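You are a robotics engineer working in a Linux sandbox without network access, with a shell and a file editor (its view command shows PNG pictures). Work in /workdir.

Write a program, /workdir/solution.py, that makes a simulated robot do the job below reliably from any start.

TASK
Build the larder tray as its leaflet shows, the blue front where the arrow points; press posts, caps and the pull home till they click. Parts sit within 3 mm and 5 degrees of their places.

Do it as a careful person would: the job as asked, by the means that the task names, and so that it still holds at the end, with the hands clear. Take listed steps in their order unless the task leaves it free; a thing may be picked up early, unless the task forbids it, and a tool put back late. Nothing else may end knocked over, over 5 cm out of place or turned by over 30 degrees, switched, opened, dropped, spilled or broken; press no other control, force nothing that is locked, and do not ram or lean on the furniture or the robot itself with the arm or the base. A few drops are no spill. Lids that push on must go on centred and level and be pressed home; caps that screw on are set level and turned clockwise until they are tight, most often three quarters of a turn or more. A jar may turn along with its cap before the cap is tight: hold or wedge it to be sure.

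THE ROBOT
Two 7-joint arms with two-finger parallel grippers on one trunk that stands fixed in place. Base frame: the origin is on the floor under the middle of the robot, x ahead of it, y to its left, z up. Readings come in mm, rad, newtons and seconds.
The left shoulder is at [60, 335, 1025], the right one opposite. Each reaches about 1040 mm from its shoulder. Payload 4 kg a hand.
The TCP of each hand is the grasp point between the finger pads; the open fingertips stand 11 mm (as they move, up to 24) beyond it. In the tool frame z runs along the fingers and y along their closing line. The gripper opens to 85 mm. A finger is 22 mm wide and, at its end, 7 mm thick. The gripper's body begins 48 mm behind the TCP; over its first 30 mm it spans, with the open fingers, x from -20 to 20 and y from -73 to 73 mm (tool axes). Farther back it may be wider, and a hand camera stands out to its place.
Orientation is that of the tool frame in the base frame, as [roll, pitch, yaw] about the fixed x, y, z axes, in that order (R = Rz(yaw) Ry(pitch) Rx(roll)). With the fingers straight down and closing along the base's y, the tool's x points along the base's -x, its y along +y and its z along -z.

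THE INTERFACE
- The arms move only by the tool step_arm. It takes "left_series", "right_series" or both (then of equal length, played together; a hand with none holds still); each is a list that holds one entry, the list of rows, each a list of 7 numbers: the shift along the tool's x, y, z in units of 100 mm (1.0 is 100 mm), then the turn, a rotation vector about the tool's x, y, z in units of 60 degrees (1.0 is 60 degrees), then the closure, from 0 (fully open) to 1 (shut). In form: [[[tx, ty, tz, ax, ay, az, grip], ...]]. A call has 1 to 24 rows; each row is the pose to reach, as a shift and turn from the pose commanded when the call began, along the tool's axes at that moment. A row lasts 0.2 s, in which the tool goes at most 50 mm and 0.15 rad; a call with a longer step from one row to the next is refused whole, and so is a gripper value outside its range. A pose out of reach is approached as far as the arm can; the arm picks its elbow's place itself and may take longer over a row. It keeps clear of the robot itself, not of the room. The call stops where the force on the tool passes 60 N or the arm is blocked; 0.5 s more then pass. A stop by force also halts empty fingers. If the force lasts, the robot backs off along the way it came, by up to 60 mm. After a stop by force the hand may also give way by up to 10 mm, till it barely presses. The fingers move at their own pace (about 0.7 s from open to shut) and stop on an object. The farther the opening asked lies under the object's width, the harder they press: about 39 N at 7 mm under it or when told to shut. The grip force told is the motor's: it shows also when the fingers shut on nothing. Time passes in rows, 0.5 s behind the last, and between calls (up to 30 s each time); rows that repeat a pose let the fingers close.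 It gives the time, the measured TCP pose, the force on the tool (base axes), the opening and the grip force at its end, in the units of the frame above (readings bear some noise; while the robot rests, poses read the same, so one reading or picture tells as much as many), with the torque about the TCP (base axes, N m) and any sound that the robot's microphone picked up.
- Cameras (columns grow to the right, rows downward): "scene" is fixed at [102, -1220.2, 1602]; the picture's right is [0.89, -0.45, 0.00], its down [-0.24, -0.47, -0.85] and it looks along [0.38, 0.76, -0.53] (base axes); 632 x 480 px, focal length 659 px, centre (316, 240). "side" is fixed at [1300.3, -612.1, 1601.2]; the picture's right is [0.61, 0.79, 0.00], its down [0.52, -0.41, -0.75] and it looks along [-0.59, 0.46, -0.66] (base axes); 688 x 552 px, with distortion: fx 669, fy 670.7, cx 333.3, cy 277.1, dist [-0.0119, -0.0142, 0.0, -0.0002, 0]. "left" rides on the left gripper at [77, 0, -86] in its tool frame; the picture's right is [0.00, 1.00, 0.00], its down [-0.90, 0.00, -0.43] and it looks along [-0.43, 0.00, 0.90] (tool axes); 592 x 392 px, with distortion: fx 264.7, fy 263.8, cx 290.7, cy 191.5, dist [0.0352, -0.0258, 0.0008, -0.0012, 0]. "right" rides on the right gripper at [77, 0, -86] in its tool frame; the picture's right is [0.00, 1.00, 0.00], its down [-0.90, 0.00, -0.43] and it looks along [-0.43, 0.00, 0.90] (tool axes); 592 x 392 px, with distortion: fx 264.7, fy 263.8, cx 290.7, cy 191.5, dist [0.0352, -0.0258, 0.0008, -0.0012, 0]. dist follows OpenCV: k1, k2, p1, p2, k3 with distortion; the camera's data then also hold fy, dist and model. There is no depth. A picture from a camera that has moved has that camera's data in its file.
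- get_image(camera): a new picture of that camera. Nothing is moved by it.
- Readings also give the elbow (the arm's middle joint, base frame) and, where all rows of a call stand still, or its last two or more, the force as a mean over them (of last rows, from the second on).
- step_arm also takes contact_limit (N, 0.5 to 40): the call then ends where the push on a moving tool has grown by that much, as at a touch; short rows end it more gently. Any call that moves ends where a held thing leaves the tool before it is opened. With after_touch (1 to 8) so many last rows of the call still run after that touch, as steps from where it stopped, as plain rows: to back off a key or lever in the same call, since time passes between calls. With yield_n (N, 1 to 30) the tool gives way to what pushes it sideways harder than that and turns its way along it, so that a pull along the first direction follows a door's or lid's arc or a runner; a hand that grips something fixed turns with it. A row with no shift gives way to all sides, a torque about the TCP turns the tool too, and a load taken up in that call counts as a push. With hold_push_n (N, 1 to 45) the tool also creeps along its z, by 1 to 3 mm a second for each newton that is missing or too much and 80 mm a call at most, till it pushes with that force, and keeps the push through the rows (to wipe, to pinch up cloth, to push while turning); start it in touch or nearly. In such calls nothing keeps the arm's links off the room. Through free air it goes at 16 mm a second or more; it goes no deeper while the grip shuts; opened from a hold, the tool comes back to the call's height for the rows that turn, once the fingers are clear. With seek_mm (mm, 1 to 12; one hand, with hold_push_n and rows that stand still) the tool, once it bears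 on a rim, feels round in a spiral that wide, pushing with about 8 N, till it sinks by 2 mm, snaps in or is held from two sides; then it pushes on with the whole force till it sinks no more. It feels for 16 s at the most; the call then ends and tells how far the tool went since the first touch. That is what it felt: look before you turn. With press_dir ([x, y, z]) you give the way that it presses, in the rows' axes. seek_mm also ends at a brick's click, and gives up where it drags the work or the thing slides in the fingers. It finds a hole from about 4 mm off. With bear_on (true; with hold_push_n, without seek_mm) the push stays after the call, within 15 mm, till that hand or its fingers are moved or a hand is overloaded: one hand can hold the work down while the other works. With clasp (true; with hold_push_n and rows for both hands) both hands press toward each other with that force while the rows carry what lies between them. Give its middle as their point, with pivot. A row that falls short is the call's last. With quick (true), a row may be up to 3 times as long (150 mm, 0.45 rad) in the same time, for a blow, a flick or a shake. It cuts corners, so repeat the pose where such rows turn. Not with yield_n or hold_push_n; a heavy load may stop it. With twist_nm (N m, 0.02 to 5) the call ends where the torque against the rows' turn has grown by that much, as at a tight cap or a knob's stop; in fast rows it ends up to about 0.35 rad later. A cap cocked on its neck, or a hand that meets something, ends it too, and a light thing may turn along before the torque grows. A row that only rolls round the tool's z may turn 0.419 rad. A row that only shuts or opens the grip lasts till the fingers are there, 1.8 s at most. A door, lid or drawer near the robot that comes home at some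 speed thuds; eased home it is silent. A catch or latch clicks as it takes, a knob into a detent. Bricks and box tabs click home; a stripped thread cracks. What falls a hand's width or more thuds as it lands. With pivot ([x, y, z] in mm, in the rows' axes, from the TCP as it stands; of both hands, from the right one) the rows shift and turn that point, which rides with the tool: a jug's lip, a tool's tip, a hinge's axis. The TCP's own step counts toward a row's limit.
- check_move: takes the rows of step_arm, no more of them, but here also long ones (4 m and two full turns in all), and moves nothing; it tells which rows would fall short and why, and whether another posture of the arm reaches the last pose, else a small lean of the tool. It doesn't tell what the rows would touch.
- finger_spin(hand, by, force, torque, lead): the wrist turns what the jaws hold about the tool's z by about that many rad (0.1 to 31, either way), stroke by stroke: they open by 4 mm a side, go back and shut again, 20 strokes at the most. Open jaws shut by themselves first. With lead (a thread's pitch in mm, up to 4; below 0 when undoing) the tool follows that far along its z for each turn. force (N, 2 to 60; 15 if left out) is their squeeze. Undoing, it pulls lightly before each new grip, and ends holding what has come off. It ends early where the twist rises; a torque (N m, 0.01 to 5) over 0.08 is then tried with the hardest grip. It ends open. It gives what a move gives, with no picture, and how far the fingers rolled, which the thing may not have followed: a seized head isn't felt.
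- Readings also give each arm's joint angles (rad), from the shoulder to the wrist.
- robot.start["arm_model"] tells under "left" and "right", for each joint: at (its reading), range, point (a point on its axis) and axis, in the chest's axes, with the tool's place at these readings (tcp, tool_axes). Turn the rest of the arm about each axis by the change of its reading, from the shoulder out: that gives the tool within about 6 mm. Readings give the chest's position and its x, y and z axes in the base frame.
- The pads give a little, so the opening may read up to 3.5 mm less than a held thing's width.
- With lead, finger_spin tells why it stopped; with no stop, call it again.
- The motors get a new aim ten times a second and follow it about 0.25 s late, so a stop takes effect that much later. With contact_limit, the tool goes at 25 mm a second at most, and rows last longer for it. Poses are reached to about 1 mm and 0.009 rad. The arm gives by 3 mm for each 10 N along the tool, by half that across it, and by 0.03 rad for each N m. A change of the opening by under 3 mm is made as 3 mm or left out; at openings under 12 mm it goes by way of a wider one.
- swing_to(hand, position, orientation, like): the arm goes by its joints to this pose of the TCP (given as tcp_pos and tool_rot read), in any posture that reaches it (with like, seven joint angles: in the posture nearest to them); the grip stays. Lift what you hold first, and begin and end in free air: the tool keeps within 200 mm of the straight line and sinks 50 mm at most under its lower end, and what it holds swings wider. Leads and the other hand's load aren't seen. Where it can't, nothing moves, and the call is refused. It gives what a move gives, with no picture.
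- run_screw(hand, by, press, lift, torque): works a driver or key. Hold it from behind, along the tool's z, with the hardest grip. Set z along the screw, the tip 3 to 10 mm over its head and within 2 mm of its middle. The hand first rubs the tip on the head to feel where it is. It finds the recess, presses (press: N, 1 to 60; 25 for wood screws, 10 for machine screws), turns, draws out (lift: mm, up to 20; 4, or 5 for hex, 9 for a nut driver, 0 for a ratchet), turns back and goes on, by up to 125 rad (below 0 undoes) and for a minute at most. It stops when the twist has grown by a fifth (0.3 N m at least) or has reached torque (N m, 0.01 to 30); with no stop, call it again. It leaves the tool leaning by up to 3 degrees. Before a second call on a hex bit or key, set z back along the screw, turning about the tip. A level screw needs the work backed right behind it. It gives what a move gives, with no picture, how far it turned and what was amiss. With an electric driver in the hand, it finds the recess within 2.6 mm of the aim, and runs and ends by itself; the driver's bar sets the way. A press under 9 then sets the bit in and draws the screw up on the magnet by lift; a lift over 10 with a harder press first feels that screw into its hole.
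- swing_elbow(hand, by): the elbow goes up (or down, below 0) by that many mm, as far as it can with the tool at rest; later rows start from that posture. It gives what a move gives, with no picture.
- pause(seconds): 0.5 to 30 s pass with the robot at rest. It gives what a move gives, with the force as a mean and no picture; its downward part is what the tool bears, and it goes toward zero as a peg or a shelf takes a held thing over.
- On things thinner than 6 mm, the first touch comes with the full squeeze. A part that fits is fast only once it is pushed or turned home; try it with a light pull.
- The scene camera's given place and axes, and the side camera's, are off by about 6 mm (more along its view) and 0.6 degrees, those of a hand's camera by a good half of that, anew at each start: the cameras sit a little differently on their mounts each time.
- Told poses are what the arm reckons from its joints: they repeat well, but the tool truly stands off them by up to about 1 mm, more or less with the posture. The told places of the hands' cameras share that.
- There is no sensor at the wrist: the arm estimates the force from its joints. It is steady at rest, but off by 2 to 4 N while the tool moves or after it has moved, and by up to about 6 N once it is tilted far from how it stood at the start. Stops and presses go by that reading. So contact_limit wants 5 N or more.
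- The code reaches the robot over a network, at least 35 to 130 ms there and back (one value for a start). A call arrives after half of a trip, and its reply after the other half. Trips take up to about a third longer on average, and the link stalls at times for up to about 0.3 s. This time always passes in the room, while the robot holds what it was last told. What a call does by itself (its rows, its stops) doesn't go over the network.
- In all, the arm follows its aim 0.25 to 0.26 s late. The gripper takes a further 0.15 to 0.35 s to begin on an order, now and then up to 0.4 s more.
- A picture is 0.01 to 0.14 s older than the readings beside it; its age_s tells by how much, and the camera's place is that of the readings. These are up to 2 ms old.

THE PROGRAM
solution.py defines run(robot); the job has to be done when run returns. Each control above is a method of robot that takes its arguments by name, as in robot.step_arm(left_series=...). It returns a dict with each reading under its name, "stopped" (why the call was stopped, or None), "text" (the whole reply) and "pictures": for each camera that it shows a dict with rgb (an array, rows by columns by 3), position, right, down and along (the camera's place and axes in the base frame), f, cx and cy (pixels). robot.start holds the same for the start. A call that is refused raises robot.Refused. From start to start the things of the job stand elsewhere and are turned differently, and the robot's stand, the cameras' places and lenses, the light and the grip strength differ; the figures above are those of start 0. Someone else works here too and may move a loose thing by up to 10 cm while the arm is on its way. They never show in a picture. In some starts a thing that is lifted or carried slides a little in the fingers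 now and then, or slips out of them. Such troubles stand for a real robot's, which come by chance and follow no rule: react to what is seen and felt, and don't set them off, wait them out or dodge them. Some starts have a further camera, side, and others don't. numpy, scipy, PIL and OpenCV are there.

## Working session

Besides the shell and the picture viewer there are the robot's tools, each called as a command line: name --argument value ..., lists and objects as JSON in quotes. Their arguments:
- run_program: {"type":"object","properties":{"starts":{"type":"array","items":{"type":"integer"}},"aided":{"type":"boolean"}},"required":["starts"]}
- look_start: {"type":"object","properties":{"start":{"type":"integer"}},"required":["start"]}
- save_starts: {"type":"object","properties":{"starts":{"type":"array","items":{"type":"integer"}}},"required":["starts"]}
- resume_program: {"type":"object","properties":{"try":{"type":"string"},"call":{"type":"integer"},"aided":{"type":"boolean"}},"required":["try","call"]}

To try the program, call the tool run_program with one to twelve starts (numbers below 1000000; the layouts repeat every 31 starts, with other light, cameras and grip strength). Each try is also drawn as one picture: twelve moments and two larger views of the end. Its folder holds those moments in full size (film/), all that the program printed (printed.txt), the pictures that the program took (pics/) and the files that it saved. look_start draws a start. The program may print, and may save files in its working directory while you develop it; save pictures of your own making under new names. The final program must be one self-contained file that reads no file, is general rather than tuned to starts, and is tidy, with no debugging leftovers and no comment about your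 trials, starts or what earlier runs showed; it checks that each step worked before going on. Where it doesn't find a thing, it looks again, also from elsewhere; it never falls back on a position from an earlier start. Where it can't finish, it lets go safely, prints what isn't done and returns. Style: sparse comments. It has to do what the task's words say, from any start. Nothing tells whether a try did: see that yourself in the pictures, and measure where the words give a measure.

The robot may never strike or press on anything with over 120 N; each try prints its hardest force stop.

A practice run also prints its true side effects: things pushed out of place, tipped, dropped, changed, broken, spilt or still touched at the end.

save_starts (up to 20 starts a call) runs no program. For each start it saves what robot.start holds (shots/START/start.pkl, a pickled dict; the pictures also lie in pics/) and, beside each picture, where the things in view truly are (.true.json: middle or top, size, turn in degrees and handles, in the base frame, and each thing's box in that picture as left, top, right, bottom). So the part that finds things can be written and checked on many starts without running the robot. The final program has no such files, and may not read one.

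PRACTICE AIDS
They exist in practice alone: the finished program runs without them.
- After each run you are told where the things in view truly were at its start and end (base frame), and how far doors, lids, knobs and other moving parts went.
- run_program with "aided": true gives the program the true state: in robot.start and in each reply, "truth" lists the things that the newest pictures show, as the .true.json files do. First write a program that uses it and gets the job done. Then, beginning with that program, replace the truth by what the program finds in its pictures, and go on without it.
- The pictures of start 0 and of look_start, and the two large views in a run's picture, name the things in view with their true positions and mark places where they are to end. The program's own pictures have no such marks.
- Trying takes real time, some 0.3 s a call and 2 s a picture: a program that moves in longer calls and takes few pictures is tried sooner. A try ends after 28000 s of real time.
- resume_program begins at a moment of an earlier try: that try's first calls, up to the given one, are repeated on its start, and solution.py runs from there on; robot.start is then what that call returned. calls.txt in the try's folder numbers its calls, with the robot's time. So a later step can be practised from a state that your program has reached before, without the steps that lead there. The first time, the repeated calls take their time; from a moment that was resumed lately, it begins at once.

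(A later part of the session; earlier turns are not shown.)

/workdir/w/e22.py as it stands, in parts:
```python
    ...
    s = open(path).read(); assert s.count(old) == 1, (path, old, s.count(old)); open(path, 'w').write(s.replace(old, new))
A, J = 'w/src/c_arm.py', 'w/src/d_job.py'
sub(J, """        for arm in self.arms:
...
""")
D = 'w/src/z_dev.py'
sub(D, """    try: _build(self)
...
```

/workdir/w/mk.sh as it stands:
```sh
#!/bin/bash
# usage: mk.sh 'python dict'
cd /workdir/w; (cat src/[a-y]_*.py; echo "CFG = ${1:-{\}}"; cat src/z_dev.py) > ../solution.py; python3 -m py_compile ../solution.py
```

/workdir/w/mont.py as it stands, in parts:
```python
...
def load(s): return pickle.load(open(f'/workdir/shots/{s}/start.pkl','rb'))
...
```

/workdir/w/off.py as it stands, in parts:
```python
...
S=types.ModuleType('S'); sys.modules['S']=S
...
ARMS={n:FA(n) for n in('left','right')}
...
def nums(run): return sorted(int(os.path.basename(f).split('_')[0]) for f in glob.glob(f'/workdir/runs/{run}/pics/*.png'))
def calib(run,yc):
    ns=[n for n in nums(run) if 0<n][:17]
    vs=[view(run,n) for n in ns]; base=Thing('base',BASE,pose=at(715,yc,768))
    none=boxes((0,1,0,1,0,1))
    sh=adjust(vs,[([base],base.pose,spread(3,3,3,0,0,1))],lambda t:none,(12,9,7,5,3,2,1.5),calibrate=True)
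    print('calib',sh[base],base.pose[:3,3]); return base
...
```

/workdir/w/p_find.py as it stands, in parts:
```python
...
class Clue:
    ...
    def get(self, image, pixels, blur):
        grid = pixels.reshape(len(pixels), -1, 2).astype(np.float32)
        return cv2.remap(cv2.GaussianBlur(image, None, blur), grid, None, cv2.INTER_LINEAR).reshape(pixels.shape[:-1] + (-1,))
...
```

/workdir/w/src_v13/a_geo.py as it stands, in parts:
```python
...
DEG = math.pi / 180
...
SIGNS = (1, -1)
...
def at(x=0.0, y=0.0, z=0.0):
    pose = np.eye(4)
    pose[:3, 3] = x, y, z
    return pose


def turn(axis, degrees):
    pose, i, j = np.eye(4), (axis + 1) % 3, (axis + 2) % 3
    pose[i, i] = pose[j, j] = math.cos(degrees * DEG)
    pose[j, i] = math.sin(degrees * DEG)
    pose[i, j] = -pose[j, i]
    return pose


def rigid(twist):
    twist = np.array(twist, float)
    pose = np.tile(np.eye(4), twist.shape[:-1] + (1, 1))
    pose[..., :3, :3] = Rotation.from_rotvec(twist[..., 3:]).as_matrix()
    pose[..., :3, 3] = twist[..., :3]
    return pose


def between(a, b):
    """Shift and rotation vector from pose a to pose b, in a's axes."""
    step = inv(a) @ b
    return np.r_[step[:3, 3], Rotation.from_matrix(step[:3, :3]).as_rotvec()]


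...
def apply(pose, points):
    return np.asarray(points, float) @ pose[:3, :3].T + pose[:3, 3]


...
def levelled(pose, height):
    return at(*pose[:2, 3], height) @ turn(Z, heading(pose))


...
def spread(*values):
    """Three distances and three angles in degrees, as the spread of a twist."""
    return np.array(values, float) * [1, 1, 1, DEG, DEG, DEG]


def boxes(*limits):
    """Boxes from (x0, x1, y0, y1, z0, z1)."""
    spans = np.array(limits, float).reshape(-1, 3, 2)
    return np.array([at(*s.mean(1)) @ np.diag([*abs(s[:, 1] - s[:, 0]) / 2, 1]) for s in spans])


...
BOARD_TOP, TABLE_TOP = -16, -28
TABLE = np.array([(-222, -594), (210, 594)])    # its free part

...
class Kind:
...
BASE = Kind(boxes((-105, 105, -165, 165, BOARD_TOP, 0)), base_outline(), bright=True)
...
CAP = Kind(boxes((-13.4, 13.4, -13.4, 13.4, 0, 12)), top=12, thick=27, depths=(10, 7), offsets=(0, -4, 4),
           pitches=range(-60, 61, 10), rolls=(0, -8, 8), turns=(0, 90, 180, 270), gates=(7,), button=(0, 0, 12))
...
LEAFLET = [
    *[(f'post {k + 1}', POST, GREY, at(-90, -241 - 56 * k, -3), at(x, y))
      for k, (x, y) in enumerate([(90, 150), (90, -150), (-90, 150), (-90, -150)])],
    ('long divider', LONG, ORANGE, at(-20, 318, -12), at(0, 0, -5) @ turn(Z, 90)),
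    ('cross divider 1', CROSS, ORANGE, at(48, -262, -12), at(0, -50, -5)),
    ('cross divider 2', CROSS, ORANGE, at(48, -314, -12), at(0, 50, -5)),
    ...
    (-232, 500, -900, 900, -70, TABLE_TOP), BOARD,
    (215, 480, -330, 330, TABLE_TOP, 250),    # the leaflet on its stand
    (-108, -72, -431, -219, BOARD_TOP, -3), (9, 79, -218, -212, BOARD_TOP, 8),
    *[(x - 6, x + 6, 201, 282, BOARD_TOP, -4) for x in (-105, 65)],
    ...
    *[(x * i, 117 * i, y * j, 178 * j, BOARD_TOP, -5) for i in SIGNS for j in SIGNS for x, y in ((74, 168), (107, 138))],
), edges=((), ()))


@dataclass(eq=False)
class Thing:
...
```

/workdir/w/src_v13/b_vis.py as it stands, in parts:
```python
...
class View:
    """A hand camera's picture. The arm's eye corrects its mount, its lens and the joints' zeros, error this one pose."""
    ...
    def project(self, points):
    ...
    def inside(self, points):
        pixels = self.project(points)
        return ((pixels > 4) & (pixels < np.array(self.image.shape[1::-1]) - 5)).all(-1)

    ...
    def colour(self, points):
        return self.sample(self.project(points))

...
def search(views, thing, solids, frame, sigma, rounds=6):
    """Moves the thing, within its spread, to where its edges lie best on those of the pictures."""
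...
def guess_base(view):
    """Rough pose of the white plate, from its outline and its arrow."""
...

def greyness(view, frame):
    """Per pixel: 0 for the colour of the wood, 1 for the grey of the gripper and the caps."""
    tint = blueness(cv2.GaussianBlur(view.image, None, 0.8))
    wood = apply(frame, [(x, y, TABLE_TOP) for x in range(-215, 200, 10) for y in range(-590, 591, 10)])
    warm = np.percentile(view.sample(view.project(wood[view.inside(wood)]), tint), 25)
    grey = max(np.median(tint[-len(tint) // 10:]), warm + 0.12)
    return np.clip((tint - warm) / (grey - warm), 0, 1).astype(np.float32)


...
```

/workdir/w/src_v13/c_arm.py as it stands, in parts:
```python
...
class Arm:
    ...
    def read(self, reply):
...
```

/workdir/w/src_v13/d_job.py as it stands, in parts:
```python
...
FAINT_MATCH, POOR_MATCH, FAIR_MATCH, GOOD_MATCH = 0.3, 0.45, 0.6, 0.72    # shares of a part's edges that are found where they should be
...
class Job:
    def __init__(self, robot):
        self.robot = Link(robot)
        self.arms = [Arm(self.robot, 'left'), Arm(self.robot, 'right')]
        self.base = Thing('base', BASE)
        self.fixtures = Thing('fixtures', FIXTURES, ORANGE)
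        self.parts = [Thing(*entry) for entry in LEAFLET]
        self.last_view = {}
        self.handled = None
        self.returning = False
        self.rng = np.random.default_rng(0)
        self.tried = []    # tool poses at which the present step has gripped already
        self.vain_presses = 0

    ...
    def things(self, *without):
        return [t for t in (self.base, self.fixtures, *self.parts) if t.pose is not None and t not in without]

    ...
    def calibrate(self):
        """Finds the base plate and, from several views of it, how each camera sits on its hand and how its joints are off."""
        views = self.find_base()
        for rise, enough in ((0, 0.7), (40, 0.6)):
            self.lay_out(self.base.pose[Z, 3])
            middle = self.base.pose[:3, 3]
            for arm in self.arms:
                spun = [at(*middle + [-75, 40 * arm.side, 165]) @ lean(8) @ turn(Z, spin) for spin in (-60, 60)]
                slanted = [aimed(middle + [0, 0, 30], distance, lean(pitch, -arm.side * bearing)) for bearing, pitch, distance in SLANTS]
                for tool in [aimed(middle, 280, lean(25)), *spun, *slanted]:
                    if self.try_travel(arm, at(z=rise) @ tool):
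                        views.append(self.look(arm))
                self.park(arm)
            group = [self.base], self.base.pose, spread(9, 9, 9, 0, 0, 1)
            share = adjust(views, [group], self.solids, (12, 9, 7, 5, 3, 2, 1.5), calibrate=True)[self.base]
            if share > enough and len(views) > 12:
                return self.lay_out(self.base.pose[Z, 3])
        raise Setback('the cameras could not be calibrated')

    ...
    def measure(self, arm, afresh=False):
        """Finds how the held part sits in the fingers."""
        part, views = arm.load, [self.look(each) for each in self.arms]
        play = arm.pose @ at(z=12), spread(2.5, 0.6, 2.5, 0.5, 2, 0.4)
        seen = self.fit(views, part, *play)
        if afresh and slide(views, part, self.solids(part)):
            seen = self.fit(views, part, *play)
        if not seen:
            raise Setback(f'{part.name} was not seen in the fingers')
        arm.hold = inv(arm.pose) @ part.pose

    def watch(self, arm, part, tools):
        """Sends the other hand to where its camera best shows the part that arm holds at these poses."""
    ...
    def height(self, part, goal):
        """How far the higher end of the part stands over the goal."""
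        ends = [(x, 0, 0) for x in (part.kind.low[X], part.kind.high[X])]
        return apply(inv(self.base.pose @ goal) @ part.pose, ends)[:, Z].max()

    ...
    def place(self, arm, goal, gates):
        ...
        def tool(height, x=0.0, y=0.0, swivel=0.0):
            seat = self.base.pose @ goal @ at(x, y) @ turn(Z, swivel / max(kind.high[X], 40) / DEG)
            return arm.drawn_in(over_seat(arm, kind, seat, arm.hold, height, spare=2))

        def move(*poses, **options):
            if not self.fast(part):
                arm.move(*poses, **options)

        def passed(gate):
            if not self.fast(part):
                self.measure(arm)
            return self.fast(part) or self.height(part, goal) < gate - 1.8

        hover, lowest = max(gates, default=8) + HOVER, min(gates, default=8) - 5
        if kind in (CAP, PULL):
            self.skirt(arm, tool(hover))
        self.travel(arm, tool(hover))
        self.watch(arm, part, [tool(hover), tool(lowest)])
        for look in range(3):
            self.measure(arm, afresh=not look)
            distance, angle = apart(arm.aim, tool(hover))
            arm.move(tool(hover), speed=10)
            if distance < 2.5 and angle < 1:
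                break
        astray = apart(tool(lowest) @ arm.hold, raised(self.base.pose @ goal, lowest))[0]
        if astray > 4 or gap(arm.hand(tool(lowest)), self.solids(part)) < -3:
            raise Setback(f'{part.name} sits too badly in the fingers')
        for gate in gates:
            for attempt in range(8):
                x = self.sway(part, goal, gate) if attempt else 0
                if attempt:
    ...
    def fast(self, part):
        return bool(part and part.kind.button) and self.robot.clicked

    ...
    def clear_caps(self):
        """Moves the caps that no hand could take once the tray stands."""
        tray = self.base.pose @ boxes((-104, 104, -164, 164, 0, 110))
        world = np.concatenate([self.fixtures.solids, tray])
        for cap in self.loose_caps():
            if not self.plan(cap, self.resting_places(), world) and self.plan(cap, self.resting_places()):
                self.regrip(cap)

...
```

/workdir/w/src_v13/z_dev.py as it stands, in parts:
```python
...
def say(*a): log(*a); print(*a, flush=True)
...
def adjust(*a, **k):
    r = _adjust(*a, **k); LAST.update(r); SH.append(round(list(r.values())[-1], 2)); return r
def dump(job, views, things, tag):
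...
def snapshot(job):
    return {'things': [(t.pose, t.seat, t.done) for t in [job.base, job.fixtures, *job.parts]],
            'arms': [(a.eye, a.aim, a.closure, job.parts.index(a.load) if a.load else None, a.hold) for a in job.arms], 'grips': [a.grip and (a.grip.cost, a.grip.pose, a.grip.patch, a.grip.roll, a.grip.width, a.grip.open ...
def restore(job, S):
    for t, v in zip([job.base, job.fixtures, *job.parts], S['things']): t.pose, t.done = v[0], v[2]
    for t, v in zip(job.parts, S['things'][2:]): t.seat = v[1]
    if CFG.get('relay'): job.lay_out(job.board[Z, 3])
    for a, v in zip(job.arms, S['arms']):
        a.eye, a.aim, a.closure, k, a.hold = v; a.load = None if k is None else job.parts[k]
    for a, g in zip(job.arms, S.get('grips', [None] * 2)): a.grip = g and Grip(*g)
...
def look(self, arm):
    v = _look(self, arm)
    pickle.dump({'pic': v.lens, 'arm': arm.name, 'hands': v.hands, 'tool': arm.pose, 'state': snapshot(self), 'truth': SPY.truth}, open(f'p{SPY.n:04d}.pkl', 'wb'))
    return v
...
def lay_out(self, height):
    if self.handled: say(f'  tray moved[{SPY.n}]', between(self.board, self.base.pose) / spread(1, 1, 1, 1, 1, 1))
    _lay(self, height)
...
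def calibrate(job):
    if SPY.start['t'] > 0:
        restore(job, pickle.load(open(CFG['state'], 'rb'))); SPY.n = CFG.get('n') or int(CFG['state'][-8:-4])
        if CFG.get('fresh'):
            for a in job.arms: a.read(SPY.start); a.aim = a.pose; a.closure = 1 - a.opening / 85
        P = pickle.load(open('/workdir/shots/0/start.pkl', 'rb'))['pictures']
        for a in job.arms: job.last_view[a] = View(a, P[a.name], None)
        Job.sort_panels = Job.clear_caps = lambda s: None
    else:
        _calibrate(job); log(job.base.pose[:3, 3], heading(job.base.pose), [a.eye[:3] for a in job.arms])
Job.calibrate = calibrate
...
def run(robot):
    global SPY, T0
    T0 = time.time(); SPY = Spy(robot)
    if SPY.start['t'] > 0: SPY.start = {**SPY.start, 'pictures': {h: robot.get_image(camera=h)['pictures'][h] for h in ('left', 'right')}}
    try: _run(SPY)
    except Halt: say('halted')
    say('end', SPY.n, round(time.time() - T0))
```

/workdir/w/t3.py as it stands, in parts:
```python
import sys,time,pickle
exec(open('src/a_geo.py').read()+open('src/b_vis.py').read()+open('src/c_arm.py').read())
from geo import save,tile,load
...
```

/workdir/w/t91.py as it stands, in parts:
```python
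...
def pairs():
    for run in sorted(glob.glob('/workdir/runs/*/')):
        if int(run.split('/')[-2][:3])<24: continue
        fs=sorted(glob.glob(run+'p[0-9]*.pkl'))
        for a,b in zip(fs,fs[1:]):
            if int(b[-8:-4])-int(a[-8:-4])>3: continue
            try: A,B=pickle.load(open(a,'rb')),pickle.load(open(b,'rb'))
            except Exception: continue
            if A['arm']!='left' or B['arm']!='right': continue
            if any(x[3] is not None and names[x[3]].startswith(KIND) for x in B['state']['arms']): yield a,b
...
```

View /workdir/w/z.png

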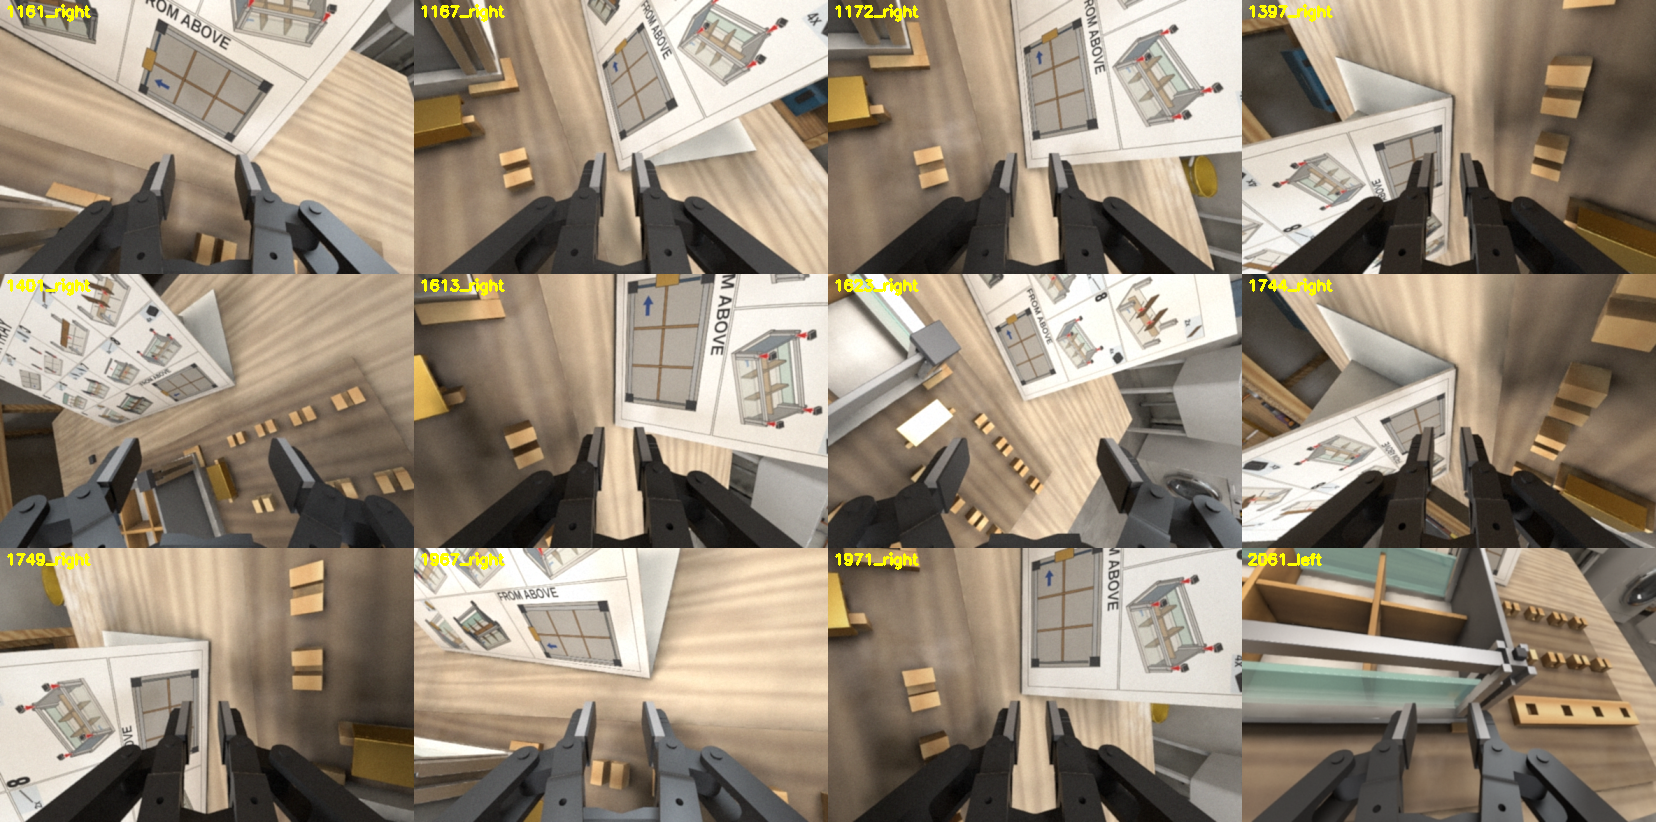

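```bash
cd /workdir/w; cp -r src src_v13b; python3 - <<'E'
import re
def sub(f,a,b):
    s=open('src/'+f).read(); assert s.count(a)==1,(f,a,s.count(a)); open('src/'+f,'w').write(s.replace(a,b))
sub('a_geo.py',"TABLE = np.array([(-222, -594), (210, 594)])    # its free part","TABLE = np.array([(-222, -594), (310, 594)])    # as far as the arms reach")
sub('a_geo.py',"    (215, 480, -330, 330, TABLE_TOP, 250),    # the leaflet on its stand\n","")
sub('a_geo.py',"""), edges=((), ()))
""","""), edges=((), ()))
SHEET = turn(Y, 26.5)    # how the leaflet leans on its stand
STAND = Kind(SHEET @ boxes((-3, 170, -215, 215, -3, 305)), edges=((), ()))
""")
sub('b_vis.py',"def greyness(view, frame):",'''def guess_stand(views, frame):
    """Pose of the leaflet's stand, from the white rim of the sheet."""
    def rim(inset):
        sides = [(0, sign * (212 - inset), z) for sign in SIGNS for z in range(15, 130, 20)]
        return apply(SHEET, sides + [(0, y, inset) for y in range(-195, 196, 30)])

    pose = frame @ at(225, 0, TABLE_TOP)
    for step in (1, 0.3):
        grid = itertools.product(range(-60, 61, 6), range(-128, 129, 8), [0], [0], [0], np.arange(-15, 16, 2.5) * DEG)
        poses, score = pose @ rigid(np.array(list(grid)) * step ** 2), 0
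        inner, outer = (rim(8 * step * sign) @ poses[:, :3, :3].transpose(0, 2, 1) + poses[:, None, :3, 3] for sign in SIGNS)
        for view in views:
            score += ((view.colour(inner).min(2) - view.colour(outer).min(2)) * view.inside(inner)).sum(1)
        pose = poses[score.argmax()]
    return pose


def greyness(view, frame):''')
sub('d_job.py',"        self.parts = [Thing(*entry)","        self.stand = Thing('stand', STAND)\n        self.parts = [Thing(*entry)")
sub('d_job.py',"(self.base, self.fixtures, *self.parts) if t.pose","(self.base, self.fixtures, self.stand, *self.parts) if t.pose")
sub('d_job.py',"""                return self.lay_out(self.base.pose[Z, 3])
        raise""","""                self.lay_out(self.base.pose[Z, 3])
                self.stand.pose = guess_stand(views, self.board)
                return
        raise""")
sub('d_job.py',"world = np.concatenate([self.fixtures.solids, tray])","world = np.concatenate([self.fixtures.solids, self.stand.solids, tray])")
sub('d_job.py','''        """Finds how the held part sits in the fingers."""
        part, views = arm.load, [self.look(each) for each in self.arms]
        play = arm.pose @ at(z=12), spread(2.5, 0.6, 2.5, 0.5, 2, 0.4)
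''','''        """Finds how the held part sits in the fingers. Of a cap they leave too few edges in sight for a wide search."""
        part, views = arm.load, [self.look(each) for each in self.arms]
        play = arm.pose @ at(z=12), spread(2.5, 0.6, 2.5, 0.5, 2, 0.4)
        if part.kind is CAP:
            play = play[0], spread(2.5, 0.6, 2.5, 0.5, 1.3, 0.4), 0, FAINT_MATCH
''')
sub('d_job.py',"return self.fast(part) or self.height(part, goal) < gate - 1.8","return self.fast(part) or -5 < self.height(part, goal) < gate - 1.8")
sub('d_job.py',"""            arm.move(tool(hover), speed=10)
""","""            if angle > 8:
                self.watch(arm, part, [tool(hover), tool(lowest)])
            arm.move(tool(hover), speed=10)
""")
sub('z_dev.py',"'handled': job.handled and","'stand': job.stand.pose, 'handled': job.handled and")
sub('z_dev.py',"    for t, v in zip(job.parts, S['things'][2:]): t.seat = v[1]\n","    for t, v in zip(job.parts, S['things'][2:]): t.seat = v[1]\n    job.stand.pose = S.get('stand')\n")
sub('z_dev.py',"[a.eye[:3] for a in job.arms])","[a.eye[:3] for a in job.arms]); say('stand', between(job.board, job.stand.pose) / spread(1, 1, 1, 1, 1, 1))")
E
cat > t96.py <<'E'
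from off import *
import time
from multiprocessing import Pool
def work(run):
    for a in ARMS.values(): a.eye=a.eye*0
    ns=[n for n in nums(run) if n][:17]; vs=[view(run,n) for n in ns]
    base=Thing('base',BASE,pose=guess_base(vs[0])); none=boxes((0,1,0,1,0,1))
    search(vs[:1],base,none,base.pose,spread(5,5,12,0,0,2)); adjust(vs[:1],[([base],base.pose,spread(9,9,20,0,0,3))],lambda t:none,(5,3,2))
    q=adjust(vs,[([base],base.pose,spread(9,9,9,0,0,1))],lambda t:none,(12,9,7,5,3,2,1.5),calibrate=True)[base]
    t=time.time(); T=guess_stand(vs,base.pose); t=time.time()-t
    k=max(range(17),key=lambda k:(vs[k].told[0,2]>.9)*vs[k].inside(apply(T,[(0,-212,0),(0,212,0)])).sum())
    im=vs[k].image.astype(np.uint8).copy(); P=apply(T@SHEET,[(0,y,0) for y in np.linspace(-212,212,12)]+[(0,s*212,h) for s in SIGNS for h in range(30,300,30)])
    for u in vs[k].project(P): cv2.circle(im,tuple(int(round(c)) for c in u),2,(255,0,0),-1)
    im=im[:170,100:500,::-1].copy(); cv2.putText(im,run[4:],(5,160),0,.5,(0,255,255),2)
    return run,q,between(base.pose,T)/spread(1,1,1,1,1,1),t,im
runs=[r.split('/')[-1] for r in sorted(glob.glob('/workdir/runs/*')) if r.split('/')[-1][:3] in('035','036','037','039','040','045','046','050') and len(nums(r.split('/')[-1]))>60]
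with Pool(2) as p: R=p.map(work,runs)
for r in R: print(r[0],round(r[1],2),r[2][[0,1,5]],round(r[3],1))
ims=[r[4] for r in R]
while len(ims)%4: ims.append(ims[0]*0)
cv2.imwrite('z.png',np.vstack([np.hstack(ims[i:i+4]) for i in range(0,len(ims),4)]))
E
time OMP_NUM_THREADS=1 python3 t96.py
```

```text
045_start2022 0.99 [191.38 -59.62 -13.65] 2.5
045_start2023 0.99 [220.3    4.19   2.5 ] 2.6
045_start2025 0.97 [202.82 -33.19  -1.15] 2.5
046_start2027 0.99 [183.42  60.08   2.05] 2.7
046_start2028 0.99 [203.76 -31.92   1.35] 2.3
046_start2029 0.98 [205.03  46.15  -9.55] 2.2
046_start2031 0.99 [212.76  20.17   5.22] 2.3
050_start2014 0.99 [246.94 -80.93   7.27] 2.3
050_start2015 0.98 [210.71   6.53   3.85] 2.3
050_start2016 0.99 [221.36 -57.76   6.13] 2.2
050_start2017 0.98 [230.   -84.5  -10.67] 2.7
real	0m35.124s
user	0m56.126s
sys	0m4.275s
```

View /workdir/w/z.png

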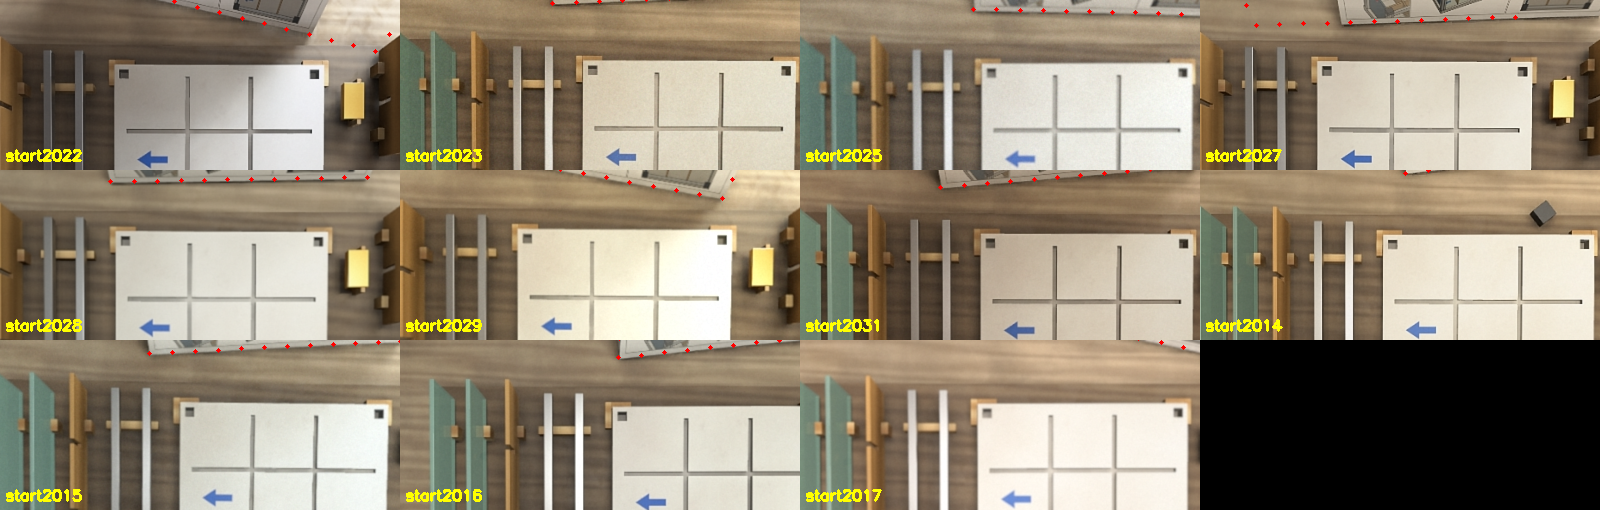

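```bash
cd /workdir/w; python3 - <<'E'
def sub(f,a,b):
    s=open('src/'+f).read(); assert s.count(a)==1,(f,a,s.count(a)); open('src/'+f,'w').write(s.replace(a,b))
sub('b_vis.py',"""            score += ((view.colour(inner).min(2) - view.colour(outer).min(2)) * view.inside(inner)).sum(1)
""","""            paler = np.log((view.colour(inner).min(2) + 8) / (view.colour(outer).min(2) + 8))
            score += ((np.clip(paler, 0, 0.3) - 0.15) * view.inside(inner)).sum(1)
""")
E
sed -i "s/^runs=.*/runs=[r.split('\/')[-1] for r in sorted(glob.glob('\/workdir\/runs\/*')) if int(r.split('\/')[-1][:3]) in (27,35,36,37,39,40,45,46,50)]/" t96.py
python3 - <<'E'
s=open('t96.py').read()
s=s.replace("    ns=[n for n in nums(run) if n][:17]; vs=[view(run,n) for n in ns]\n","""    ns=[n for n in nums(run) if n][:17]; vs=[view(run,n) for n in ns]
    if len(vs)<17:
        import pickle; vs=[]
        for f in sorted(glob.glob(f'/workdir/runs/{run}/p[0-9]*.pkl'))[:17]:
            P=pickle.load(open(f,'rb')); vs.append(View(ARMS[P['arm']],P['pic'],P['hands']))
""").replace("k=max(range(17),key=lambda k:(vs[k].told[0,2]>.9)*vs[k].inside(apply(T,[(0,-212,0),(0,212,0)])).sum())","k=max(range(17),key=lambda k:vs[k].told[0,2])").replace("im[:170,100:500,::-1]","im[:150,110:490,::-1]").replace("(5,160)","(5,145)").replace("%4","%5").replace("i+4","i+5").replace(",4)]",",5)]")
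open('t96.py','w').write(s)
E
time OMP_NUM_THREADS=1 python3 t96.py
```

```text
multiprocessing.pool.RemoteTraceback: 
"""
Traceback (most recent call last):
  File "/workdir/w/t96.py", line 11, in work
    base=Thing('base',BASE,pose=guess_base(vs[0])); none=boxes((0,1,0,1,0,1))
                                           ~~^^^
IndexError: list index out of range
"""

The above exception was the direct cause of the following exception:

Traceback (most recent call last):
  File "/workdir/w/t96.py", line 21, in <module>
    with Pool(2) as p: R=p.map(work,runs)
                         ~~~~~^^^^^^^^^^^
IndexError: list index out of range

real	1m14.496s
user	1m59.833s
sys	0m8.692s
```

View /workdir/w/z.png

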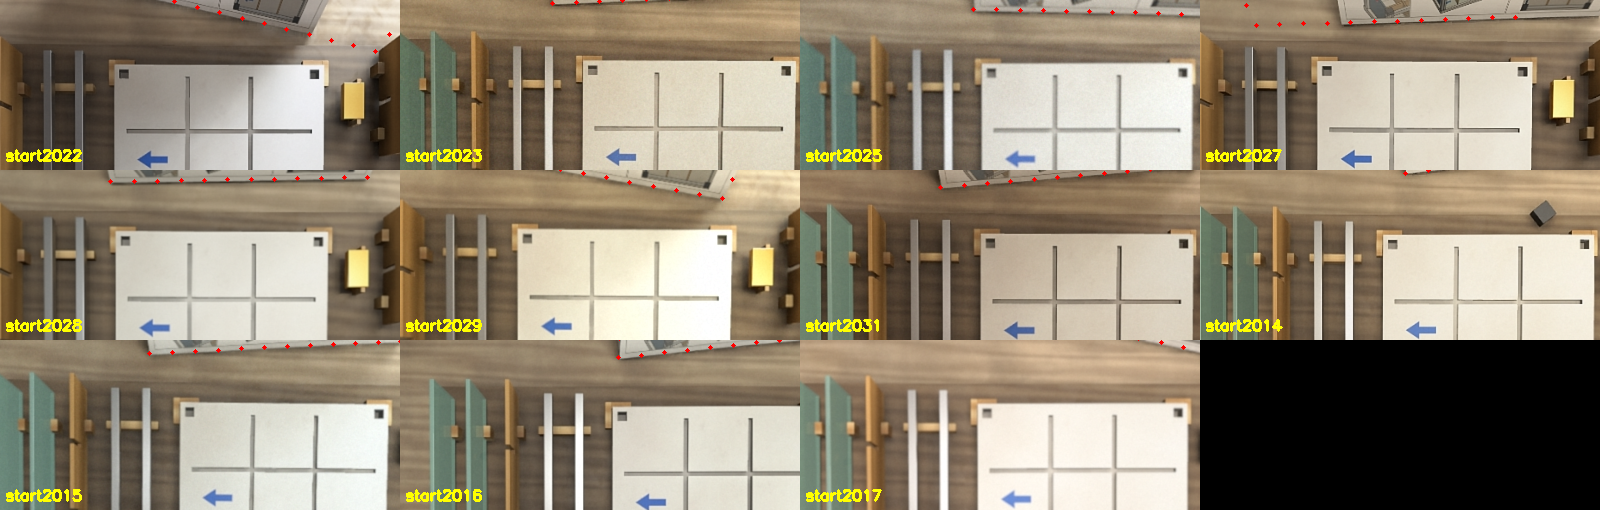

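```bash
cd /workdir/w; python3 - <<'E'
s=open('t96.py').read()
s=s.replace("    base=Thing('base'","    if len(vs)<17: return None\n    base=Thing('base'").replace("R=p.map(work,runs)","R=[r for r in p.map(work,runs) if r]")
open('t96.py','w').write(s)
E
time OMP_NUM_THREADS=1 python3 t96.py
```

```text
027_start1003 0.94 [212.3  -21.61   1.38] 2.7
027_start1007 0.95 [221.75  64.48  -5.67] 2.3
027_start1013 0.97 [223.44  85.9    9.77] 2.3
035_start2001 0.99 [168.24  53.12  -0.45] 2.4
035_start2002 0.99 [231.57  15.52  -2.27] 2.5
035_start2003 0.99 [232.33  92.02 -11.37] 2.2
036_start2003 0.99 [232.17  91.31 -11.15] 2.2
036_start2004 0.99 [228.26 102.07   4.32] 2.3
037_start2006 0.98 [175.92 117.04  -1.35] 2.3
037_start2007 0.95 [187.32  42.88  -0.67] 2.3
037_start2008 0.99 [230.82 -90.86   7.95] 2.3
037_start2009 0.95 [175.67  28.53   1.83] 2.2
039_start2010 0.95 [215.38  99.78 -12.72] 2.3
039_start2011 0.99 [228.   134.2   -8.85] 2.3
039_start2038 0.95 [187.32  41.44  -0.67] 2.4
039_start2040 0.95 [175.64  29.25   1.6 ] 2.3
045_start2022 0.99 [215.92  47.1  -11.82] 2.6
045_start2023 0.99 [218.58   3.92   2.73] 2.5
045_start2025 0.97 [203.16 -32.8   -0.9 ] 2.3
046_start2027 0.99 [188.33 -78.33   2.27] 2.4
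046_start2028 0.99 [204.17 -30.42   1.15] 2.4
046_start2029 0.98 [204.47  45.93  -9.32] 2.3
046_start2031 0.99 [212.69  20.88   5.45] 2.3
050_start2014 0.99 [247.38 -80.15   7.05] 2.2
050_start2015 0.98 [210.8    6.11   4.32] 2.3
050_start2016 0.99 [221.46 -57.87   6.15] 2.4
050_start2017 0.98 [229.6  -83.69 -10.67] 2.3
real	1m16.908s
user	2m2.241s
sys	0m9.062s
```

View /workdir/w/z.png

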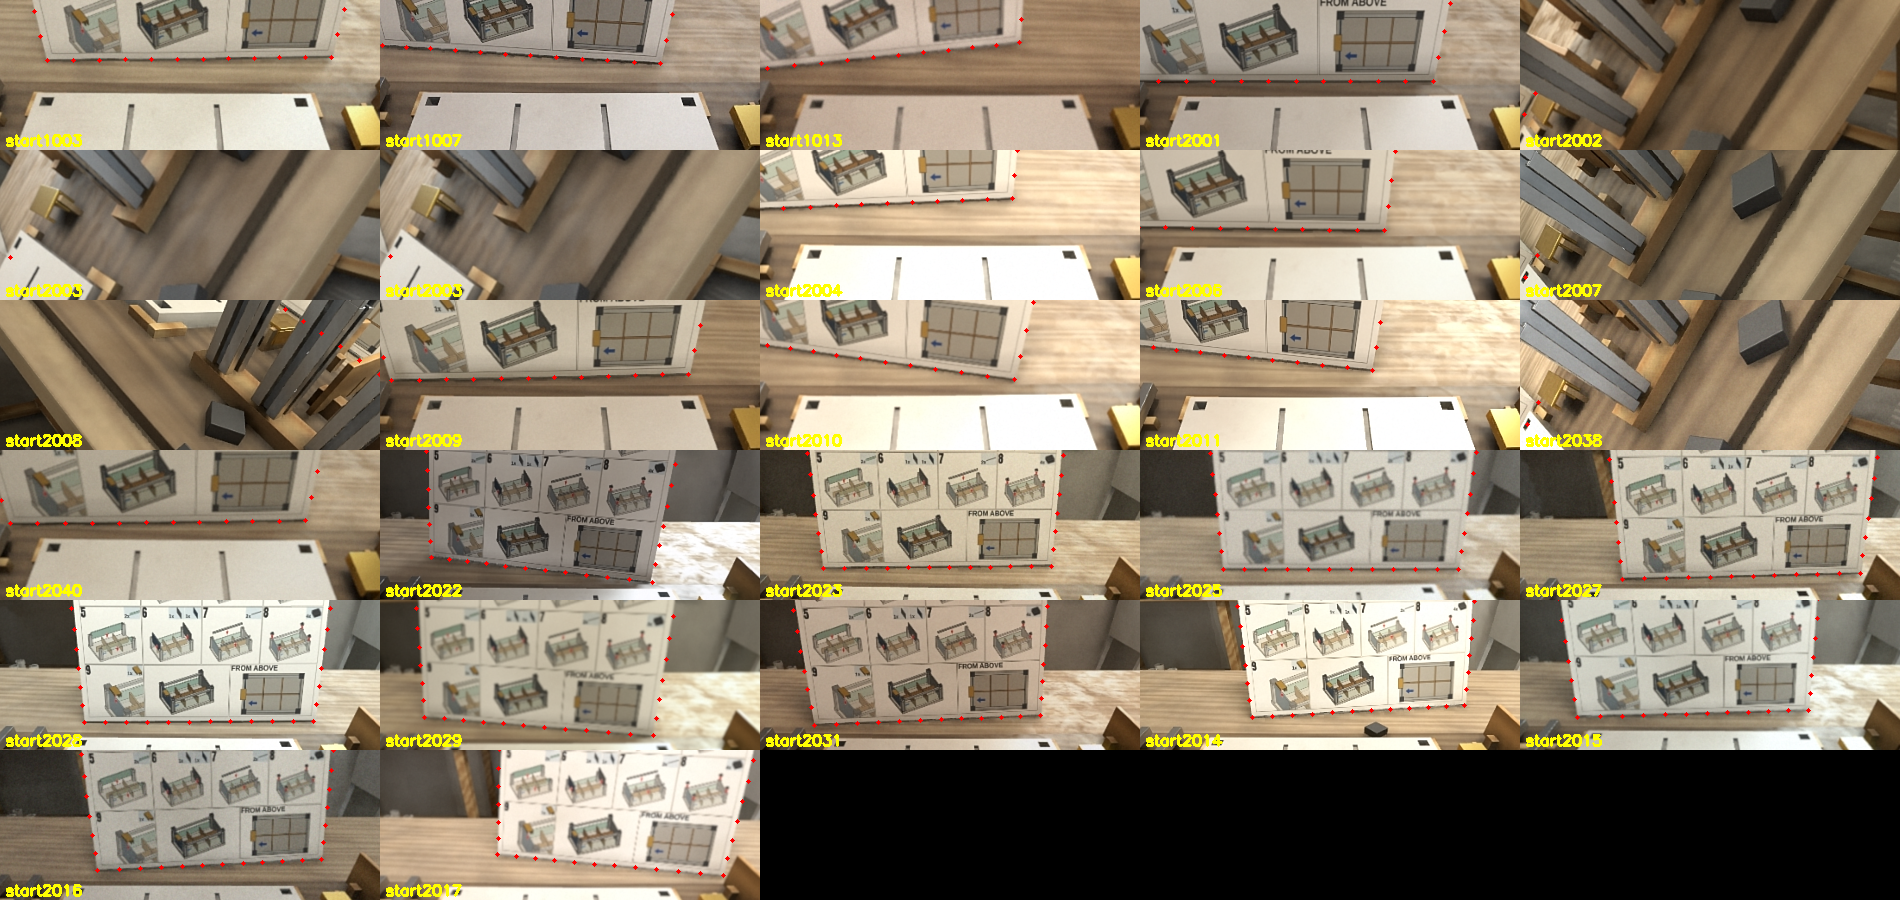

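```bash
cd /workdir/w; python3 - <<'E'
def sub(f,a,b):
    s=open('src/'+f).read(); assert s.count(a)==1,(f,a,s.count(a)); open('src/'+f,'w').write(s.replace(a,b))
sub('b_vis.py',"""    pose = frame @ at(225, 0, TABLE_TOP)
    for step in (1, 0.3):
        grid = itertools.product(range(-60, 61, 6), range(-128, 129, 8), [0], [0], [0], np.arange(-15, 16, 2.5) * DEG)
        poses, score = pose @ rigid(np.array(list(grid)) * step ** 2), 0
        inner, outer = (rim(8 * step * sign) @ poses[:, :3, :3].transpose(0, 2, 1) + poses[:, None, :3, 3] for sign in SIGNS)
""","""    pose = frame @ at(220, 0, TABLE_TOP)
    grid = np.array(list(itertools.product(range(-78, 79, 6), range(-200, 201, 8), [0], [0], [0], np.arange(-20, 21, 2.5) * DEG)))
    for scale, inset in ((1, 8), (0.08, 2.5)):
        poses, score = pose @ rigid(grid * scale), 0
        inner, outer = (rim(inset * sign) @ poses[:, :3, :3].transpose(0, 2, 1) + poses[:, None, :3, 3] for sign in SIGNS)
""")
E
sed -i "s/in (27,35,36,37,39,40,45,46,50)/in (39,45,46,50)/" t96.py; OMP_NUM_THREADS=1 python3 t96.py
cat > t97.py <<'E'
from off import *
import pickle
run='050_start2017'; base=calib(run,-30); B=levelled(base.pose,base.pose[2,3])
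vs=[view(run,n) for n in [n for n in nums(run) if n][:17]]
things=[(B,None,False),(B,None,False)]
for k,(name,kind,col,home,seat) in enumerate(LEAFLET):
    if k<13: things.append((B@seat,seat,True))
    elif k==13: things.append((B@seat,seat,False))
    elif kind is CAP: things.append((None,seat,False))
    else: things.append((B@home,seat,False))
pickle.dump({'things':things,'arms':[(ARMS[n].eye,None,0,None,None) for n in('left','right')],'stand':guess_stand(vs,B)},open('s0642.pkl','wb'))
E
OMP_NUM_THREADS=1 python3 t97.py; ./mk.sh '{"state":"/workdir/w/s0642.pkl","fresh":1,"recover":1,"halt":6}'
```

```text
039_start2010 0.95 [214.9   99.21 -12.7 ] 8.6
039_start2011 0.99 [228.14 134.32  -9.  ] 7.0
039_start2038 0.95 [186.88  41.92  -0.6 ] 7.5
039_start2040 0.95 [175.47  29.59   1.5 ] 7.1
045_start2022 0.99 [216.05  47.04 -11.9 ] 6.5
045_start2023 0.99 [220.43   3.8    2.9 ] 6.6
045_start2025 0.97 [203.44 -33.28  -0.8 ] 6.8
046_start2027 0.99 [188.71 -77.87   2.3 ] 6.5
046_start2028 0.99 [204.34 -30.62   1.1 ] 5.9
046_start2029 0.98 [204.18  45.52  -9.1 ] 6.2
046_start2031 0.99 [213.12  20.59   5.4 ] 5.7
050_start2014 0.99 [247.02 -80.89   7.1 ] 6.0
050_start2015 0.98 [210.37   5.99   4.2 ] 6.8
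050_start2016 0.99 [221.63 -57.98   6.1 ] 5.9
050_start2017 0.98 [229.61 -84.09 -10.6 ] 6.8
calib 0.9780844912804253 [715.51 -29.94 767.37]
```

resume_program --try "050_start2017" --call 642 --aided true

```text
start 2017: the program ran to its end; ended at 1311 s after 272 calls; force stops 0; side effects: none; picture: runs/054_start2017/film.png
truly, at the start (base frame, mm): side pane middle [695.0, 390.0, 785.0], turned 0.0 degrees; gallery rail middle [695.0, 235.0, 770.0], turned 0.0 degrees; side pane middle [695.0, 340.0, 785.0], turned 0.0 degrees; gallery rail middle [695.0, 187.0, 770.0], turned 0.0 degrees; front panel middle [763.0, -448.0, 803.0], turned -90.0 degrees; back panel middle [763.0, -396.0, 803.0], turned -90.0 degrees; long divider middle [695.0, 288.0, 781.0], turned 0.0 degrees; cross divider middle [763.0, -344.0, 781.0], turned -90.0 degrees; cross divider middle [763.0, -292.0, 781.0], turned -90.0 degrees; corner post middle [625.0, -271.0, 811.0], turned -90.0 degrees; post cap middle [567.0, -437.0, 758.0], turned -94.0 degrees; corner post middle [625.0, -327.0, 811.0], turned -90.0 degrees; post cap middle [556.0, -216.0, 758.0], turned -92.0 degrees; corner post middle [625.0, -383.0, 811.0], turned -90.0 degrees; post cap middle [518.0, -393.0, 753.0], turned 169.0 degrees; corner post middle [625.0, -439.0, 811.0], turned -90.0 degrees
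truly, at the end (base frame, mm): side pane middle [625.0, -31.0, 797.0], turned -90.0 degrees; gallery rail middle [805.0, -30.0, 854.0], turned 90.0 degrees; side pane middle [805.0, -29.0, 797.0], turned -90.0 degrees; gallery rail middle [625.0, -30.0, 854.0], turned -90.0 degrees; front panel middle [715.0, 120.0, 815.0], turned -90.0 degrees; back panel middle [715.0, -180.0, 815.0], turned -90.0 degrees; long divider middle [715.0, -30.0, 788.0], turned -90.0 degrees; cross divider middle [714.0, 20.0, 788.0], turned -90.0 degrees; cross divider middle [715.0, -80.0, 788.0], turned -90.0 degrees; corner post middle [805.0, 120.0, 814.0], turned 0.0 degrees; post cap middle [805.0, -180.0, 870.0], turned -90.0 degrees; corner post middle [805.0, -180.0, 814.0], turned 180.0 degrees; post cap middle [625.0, 120.0, 870.0], turned -90.0 degrees; corner post middle [625.0, 120.0, 814.0], turned -90.0 degrees; post cap middle [625.0, -180.0, 870.0], turned 180.0 degrees; corner post middle [625.0, -180.0, 814.0], turned -90.0 degrees
Setback: resumed after a setback
  settle[663] cap 1 0.88 shares [0.88 0.88 0.88 0.88] odds 0.82 at [212. 280. -22.] up [-0.   -0.01  1.  ] gap 0.0 moved 1 true[-0.89 -0.46  0.52] yaw -179.0 tilt 0
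  fit[886] t=1272 pull q=0.78/0.65 moved[-0.26 -0.04 -1.68 -0.    3.52 -0.13] seat[ 0.21 -0.97 26.97 -0.16  3.64 -0.13] 
The tray is built.
end 912 560
```

```bash
cd /workdir; cp -r w/src w/src_v14; cat w/src/[a-y]_*.py > solution.py; python3 -m py_compile solution.py && cp solution.py w/final_v4.py; grep -n "pkl\|pickle\|open(\|truth\|CFG" solution.py; diff w/final_v3.py solution.py
```

```text
175c175
< TABLE = np.array([(-222, -594), (210, 594)])    # its free part
---
> TABLE = np.array([(-222, -594), (310, 594)])    # as far as the arms reach
272d271
<     (215, 480, -330, 330, TABLE_TOP, 250),    # the leaflet on its stand
279a279,280
> SHEET = turn(Y, 26.5)    # how the leaflet leans on its stand
> STAND = Kind(SHEET @ boxes((-3, 170, -215, 215, -3, 305)), edges=((), ()))
541a543,560
> def guess_stand(views, frame):
>     """Pose of the leaflet's stand, from the white rim of the sheet."""
>     def rim(inset):
>         sides = [(0, sign * (212 - inset), z) for sign in SIGNS for z in range(15, 130, 20)]
>         return apply(SHEET, sides + [(0, y, inset) for y in range(-195, 196, 30)])
> 
>     pose = frame @ at(220, 0, TABLE_TOP)
>     grid = np.array(list(itertools.product(range(-78, 79, 6), range(-200, 201, 8), [0], [0], [0], np.arange(-20, 21, 2.5) * DEG)))
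>     for scale, inset in ((1, 8), (0.08, 2.5)):
>         poses, score = pose @ rigid(grid * scale), 0
>         inner, outer = (rim(inset * sign) @ poses[:, :3, :3].transpose(0, 2, 1) + poses[:, None, :3, 3] for sign in SIGNS)
>         for view in views:
>             paler = np.log((view.colour(inner).min(2) + 8) / (view.colour(outer).min(2) + 8))
>             score += ((np.clip(paler, 0, 0.3) - 0.15) * view.inside(inner)).sum(1)
>         pose = poses[score.argmax()]
>     return pose
> 
> 
1069a1089
>         self.stand = Thing('stand', STAND)
1086c1106
<         return [t for t in (self.base, self.fixtures, *self.parts) if t.pose is not None and t not in without]
---
>         return [t for t in (self.base, self.fixtures, self.stand, *self.parts) if t.pose is not None and t not in without]
1350c1370,1372
<                 return self.lay_out(self.base.pose[Z, 3])
---
>                 self.lay_out(self.base.pose[Z, 3])
>                 self.stand.pose = guess_stand(views, self.board)
>                 return
1402c1424
<         """Finds how the held part sits in the fingers."""
---
>         """Finds how the held part sits in the fingers. Of a cap they leave too few edges in sight for a wide search."""
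1404a1427,1428
>         if part.kind is CAP:
>             play = play[0], spread(2.5, 0.6, 2.5, 0.5, 1.3, 0.4), 0, FAINT_MATCH
1736c1760
<             return self.fast(part) or self.height(part, goal) < gate - 1.8
---
>             return self.fast(part) or -5 < self.height(part, goal) < gate - 1.8
1745a1770,1771
>             if angle > 8:
>                 self.watch(arm, part, [tool(hover), tool(lowest)])
1840c1866
<         world = np.concatenate([self.fixtures.solids, tray])
---
>         world = np.concatenate([self.fixtures.solids, self.stand.solids, tray])
```

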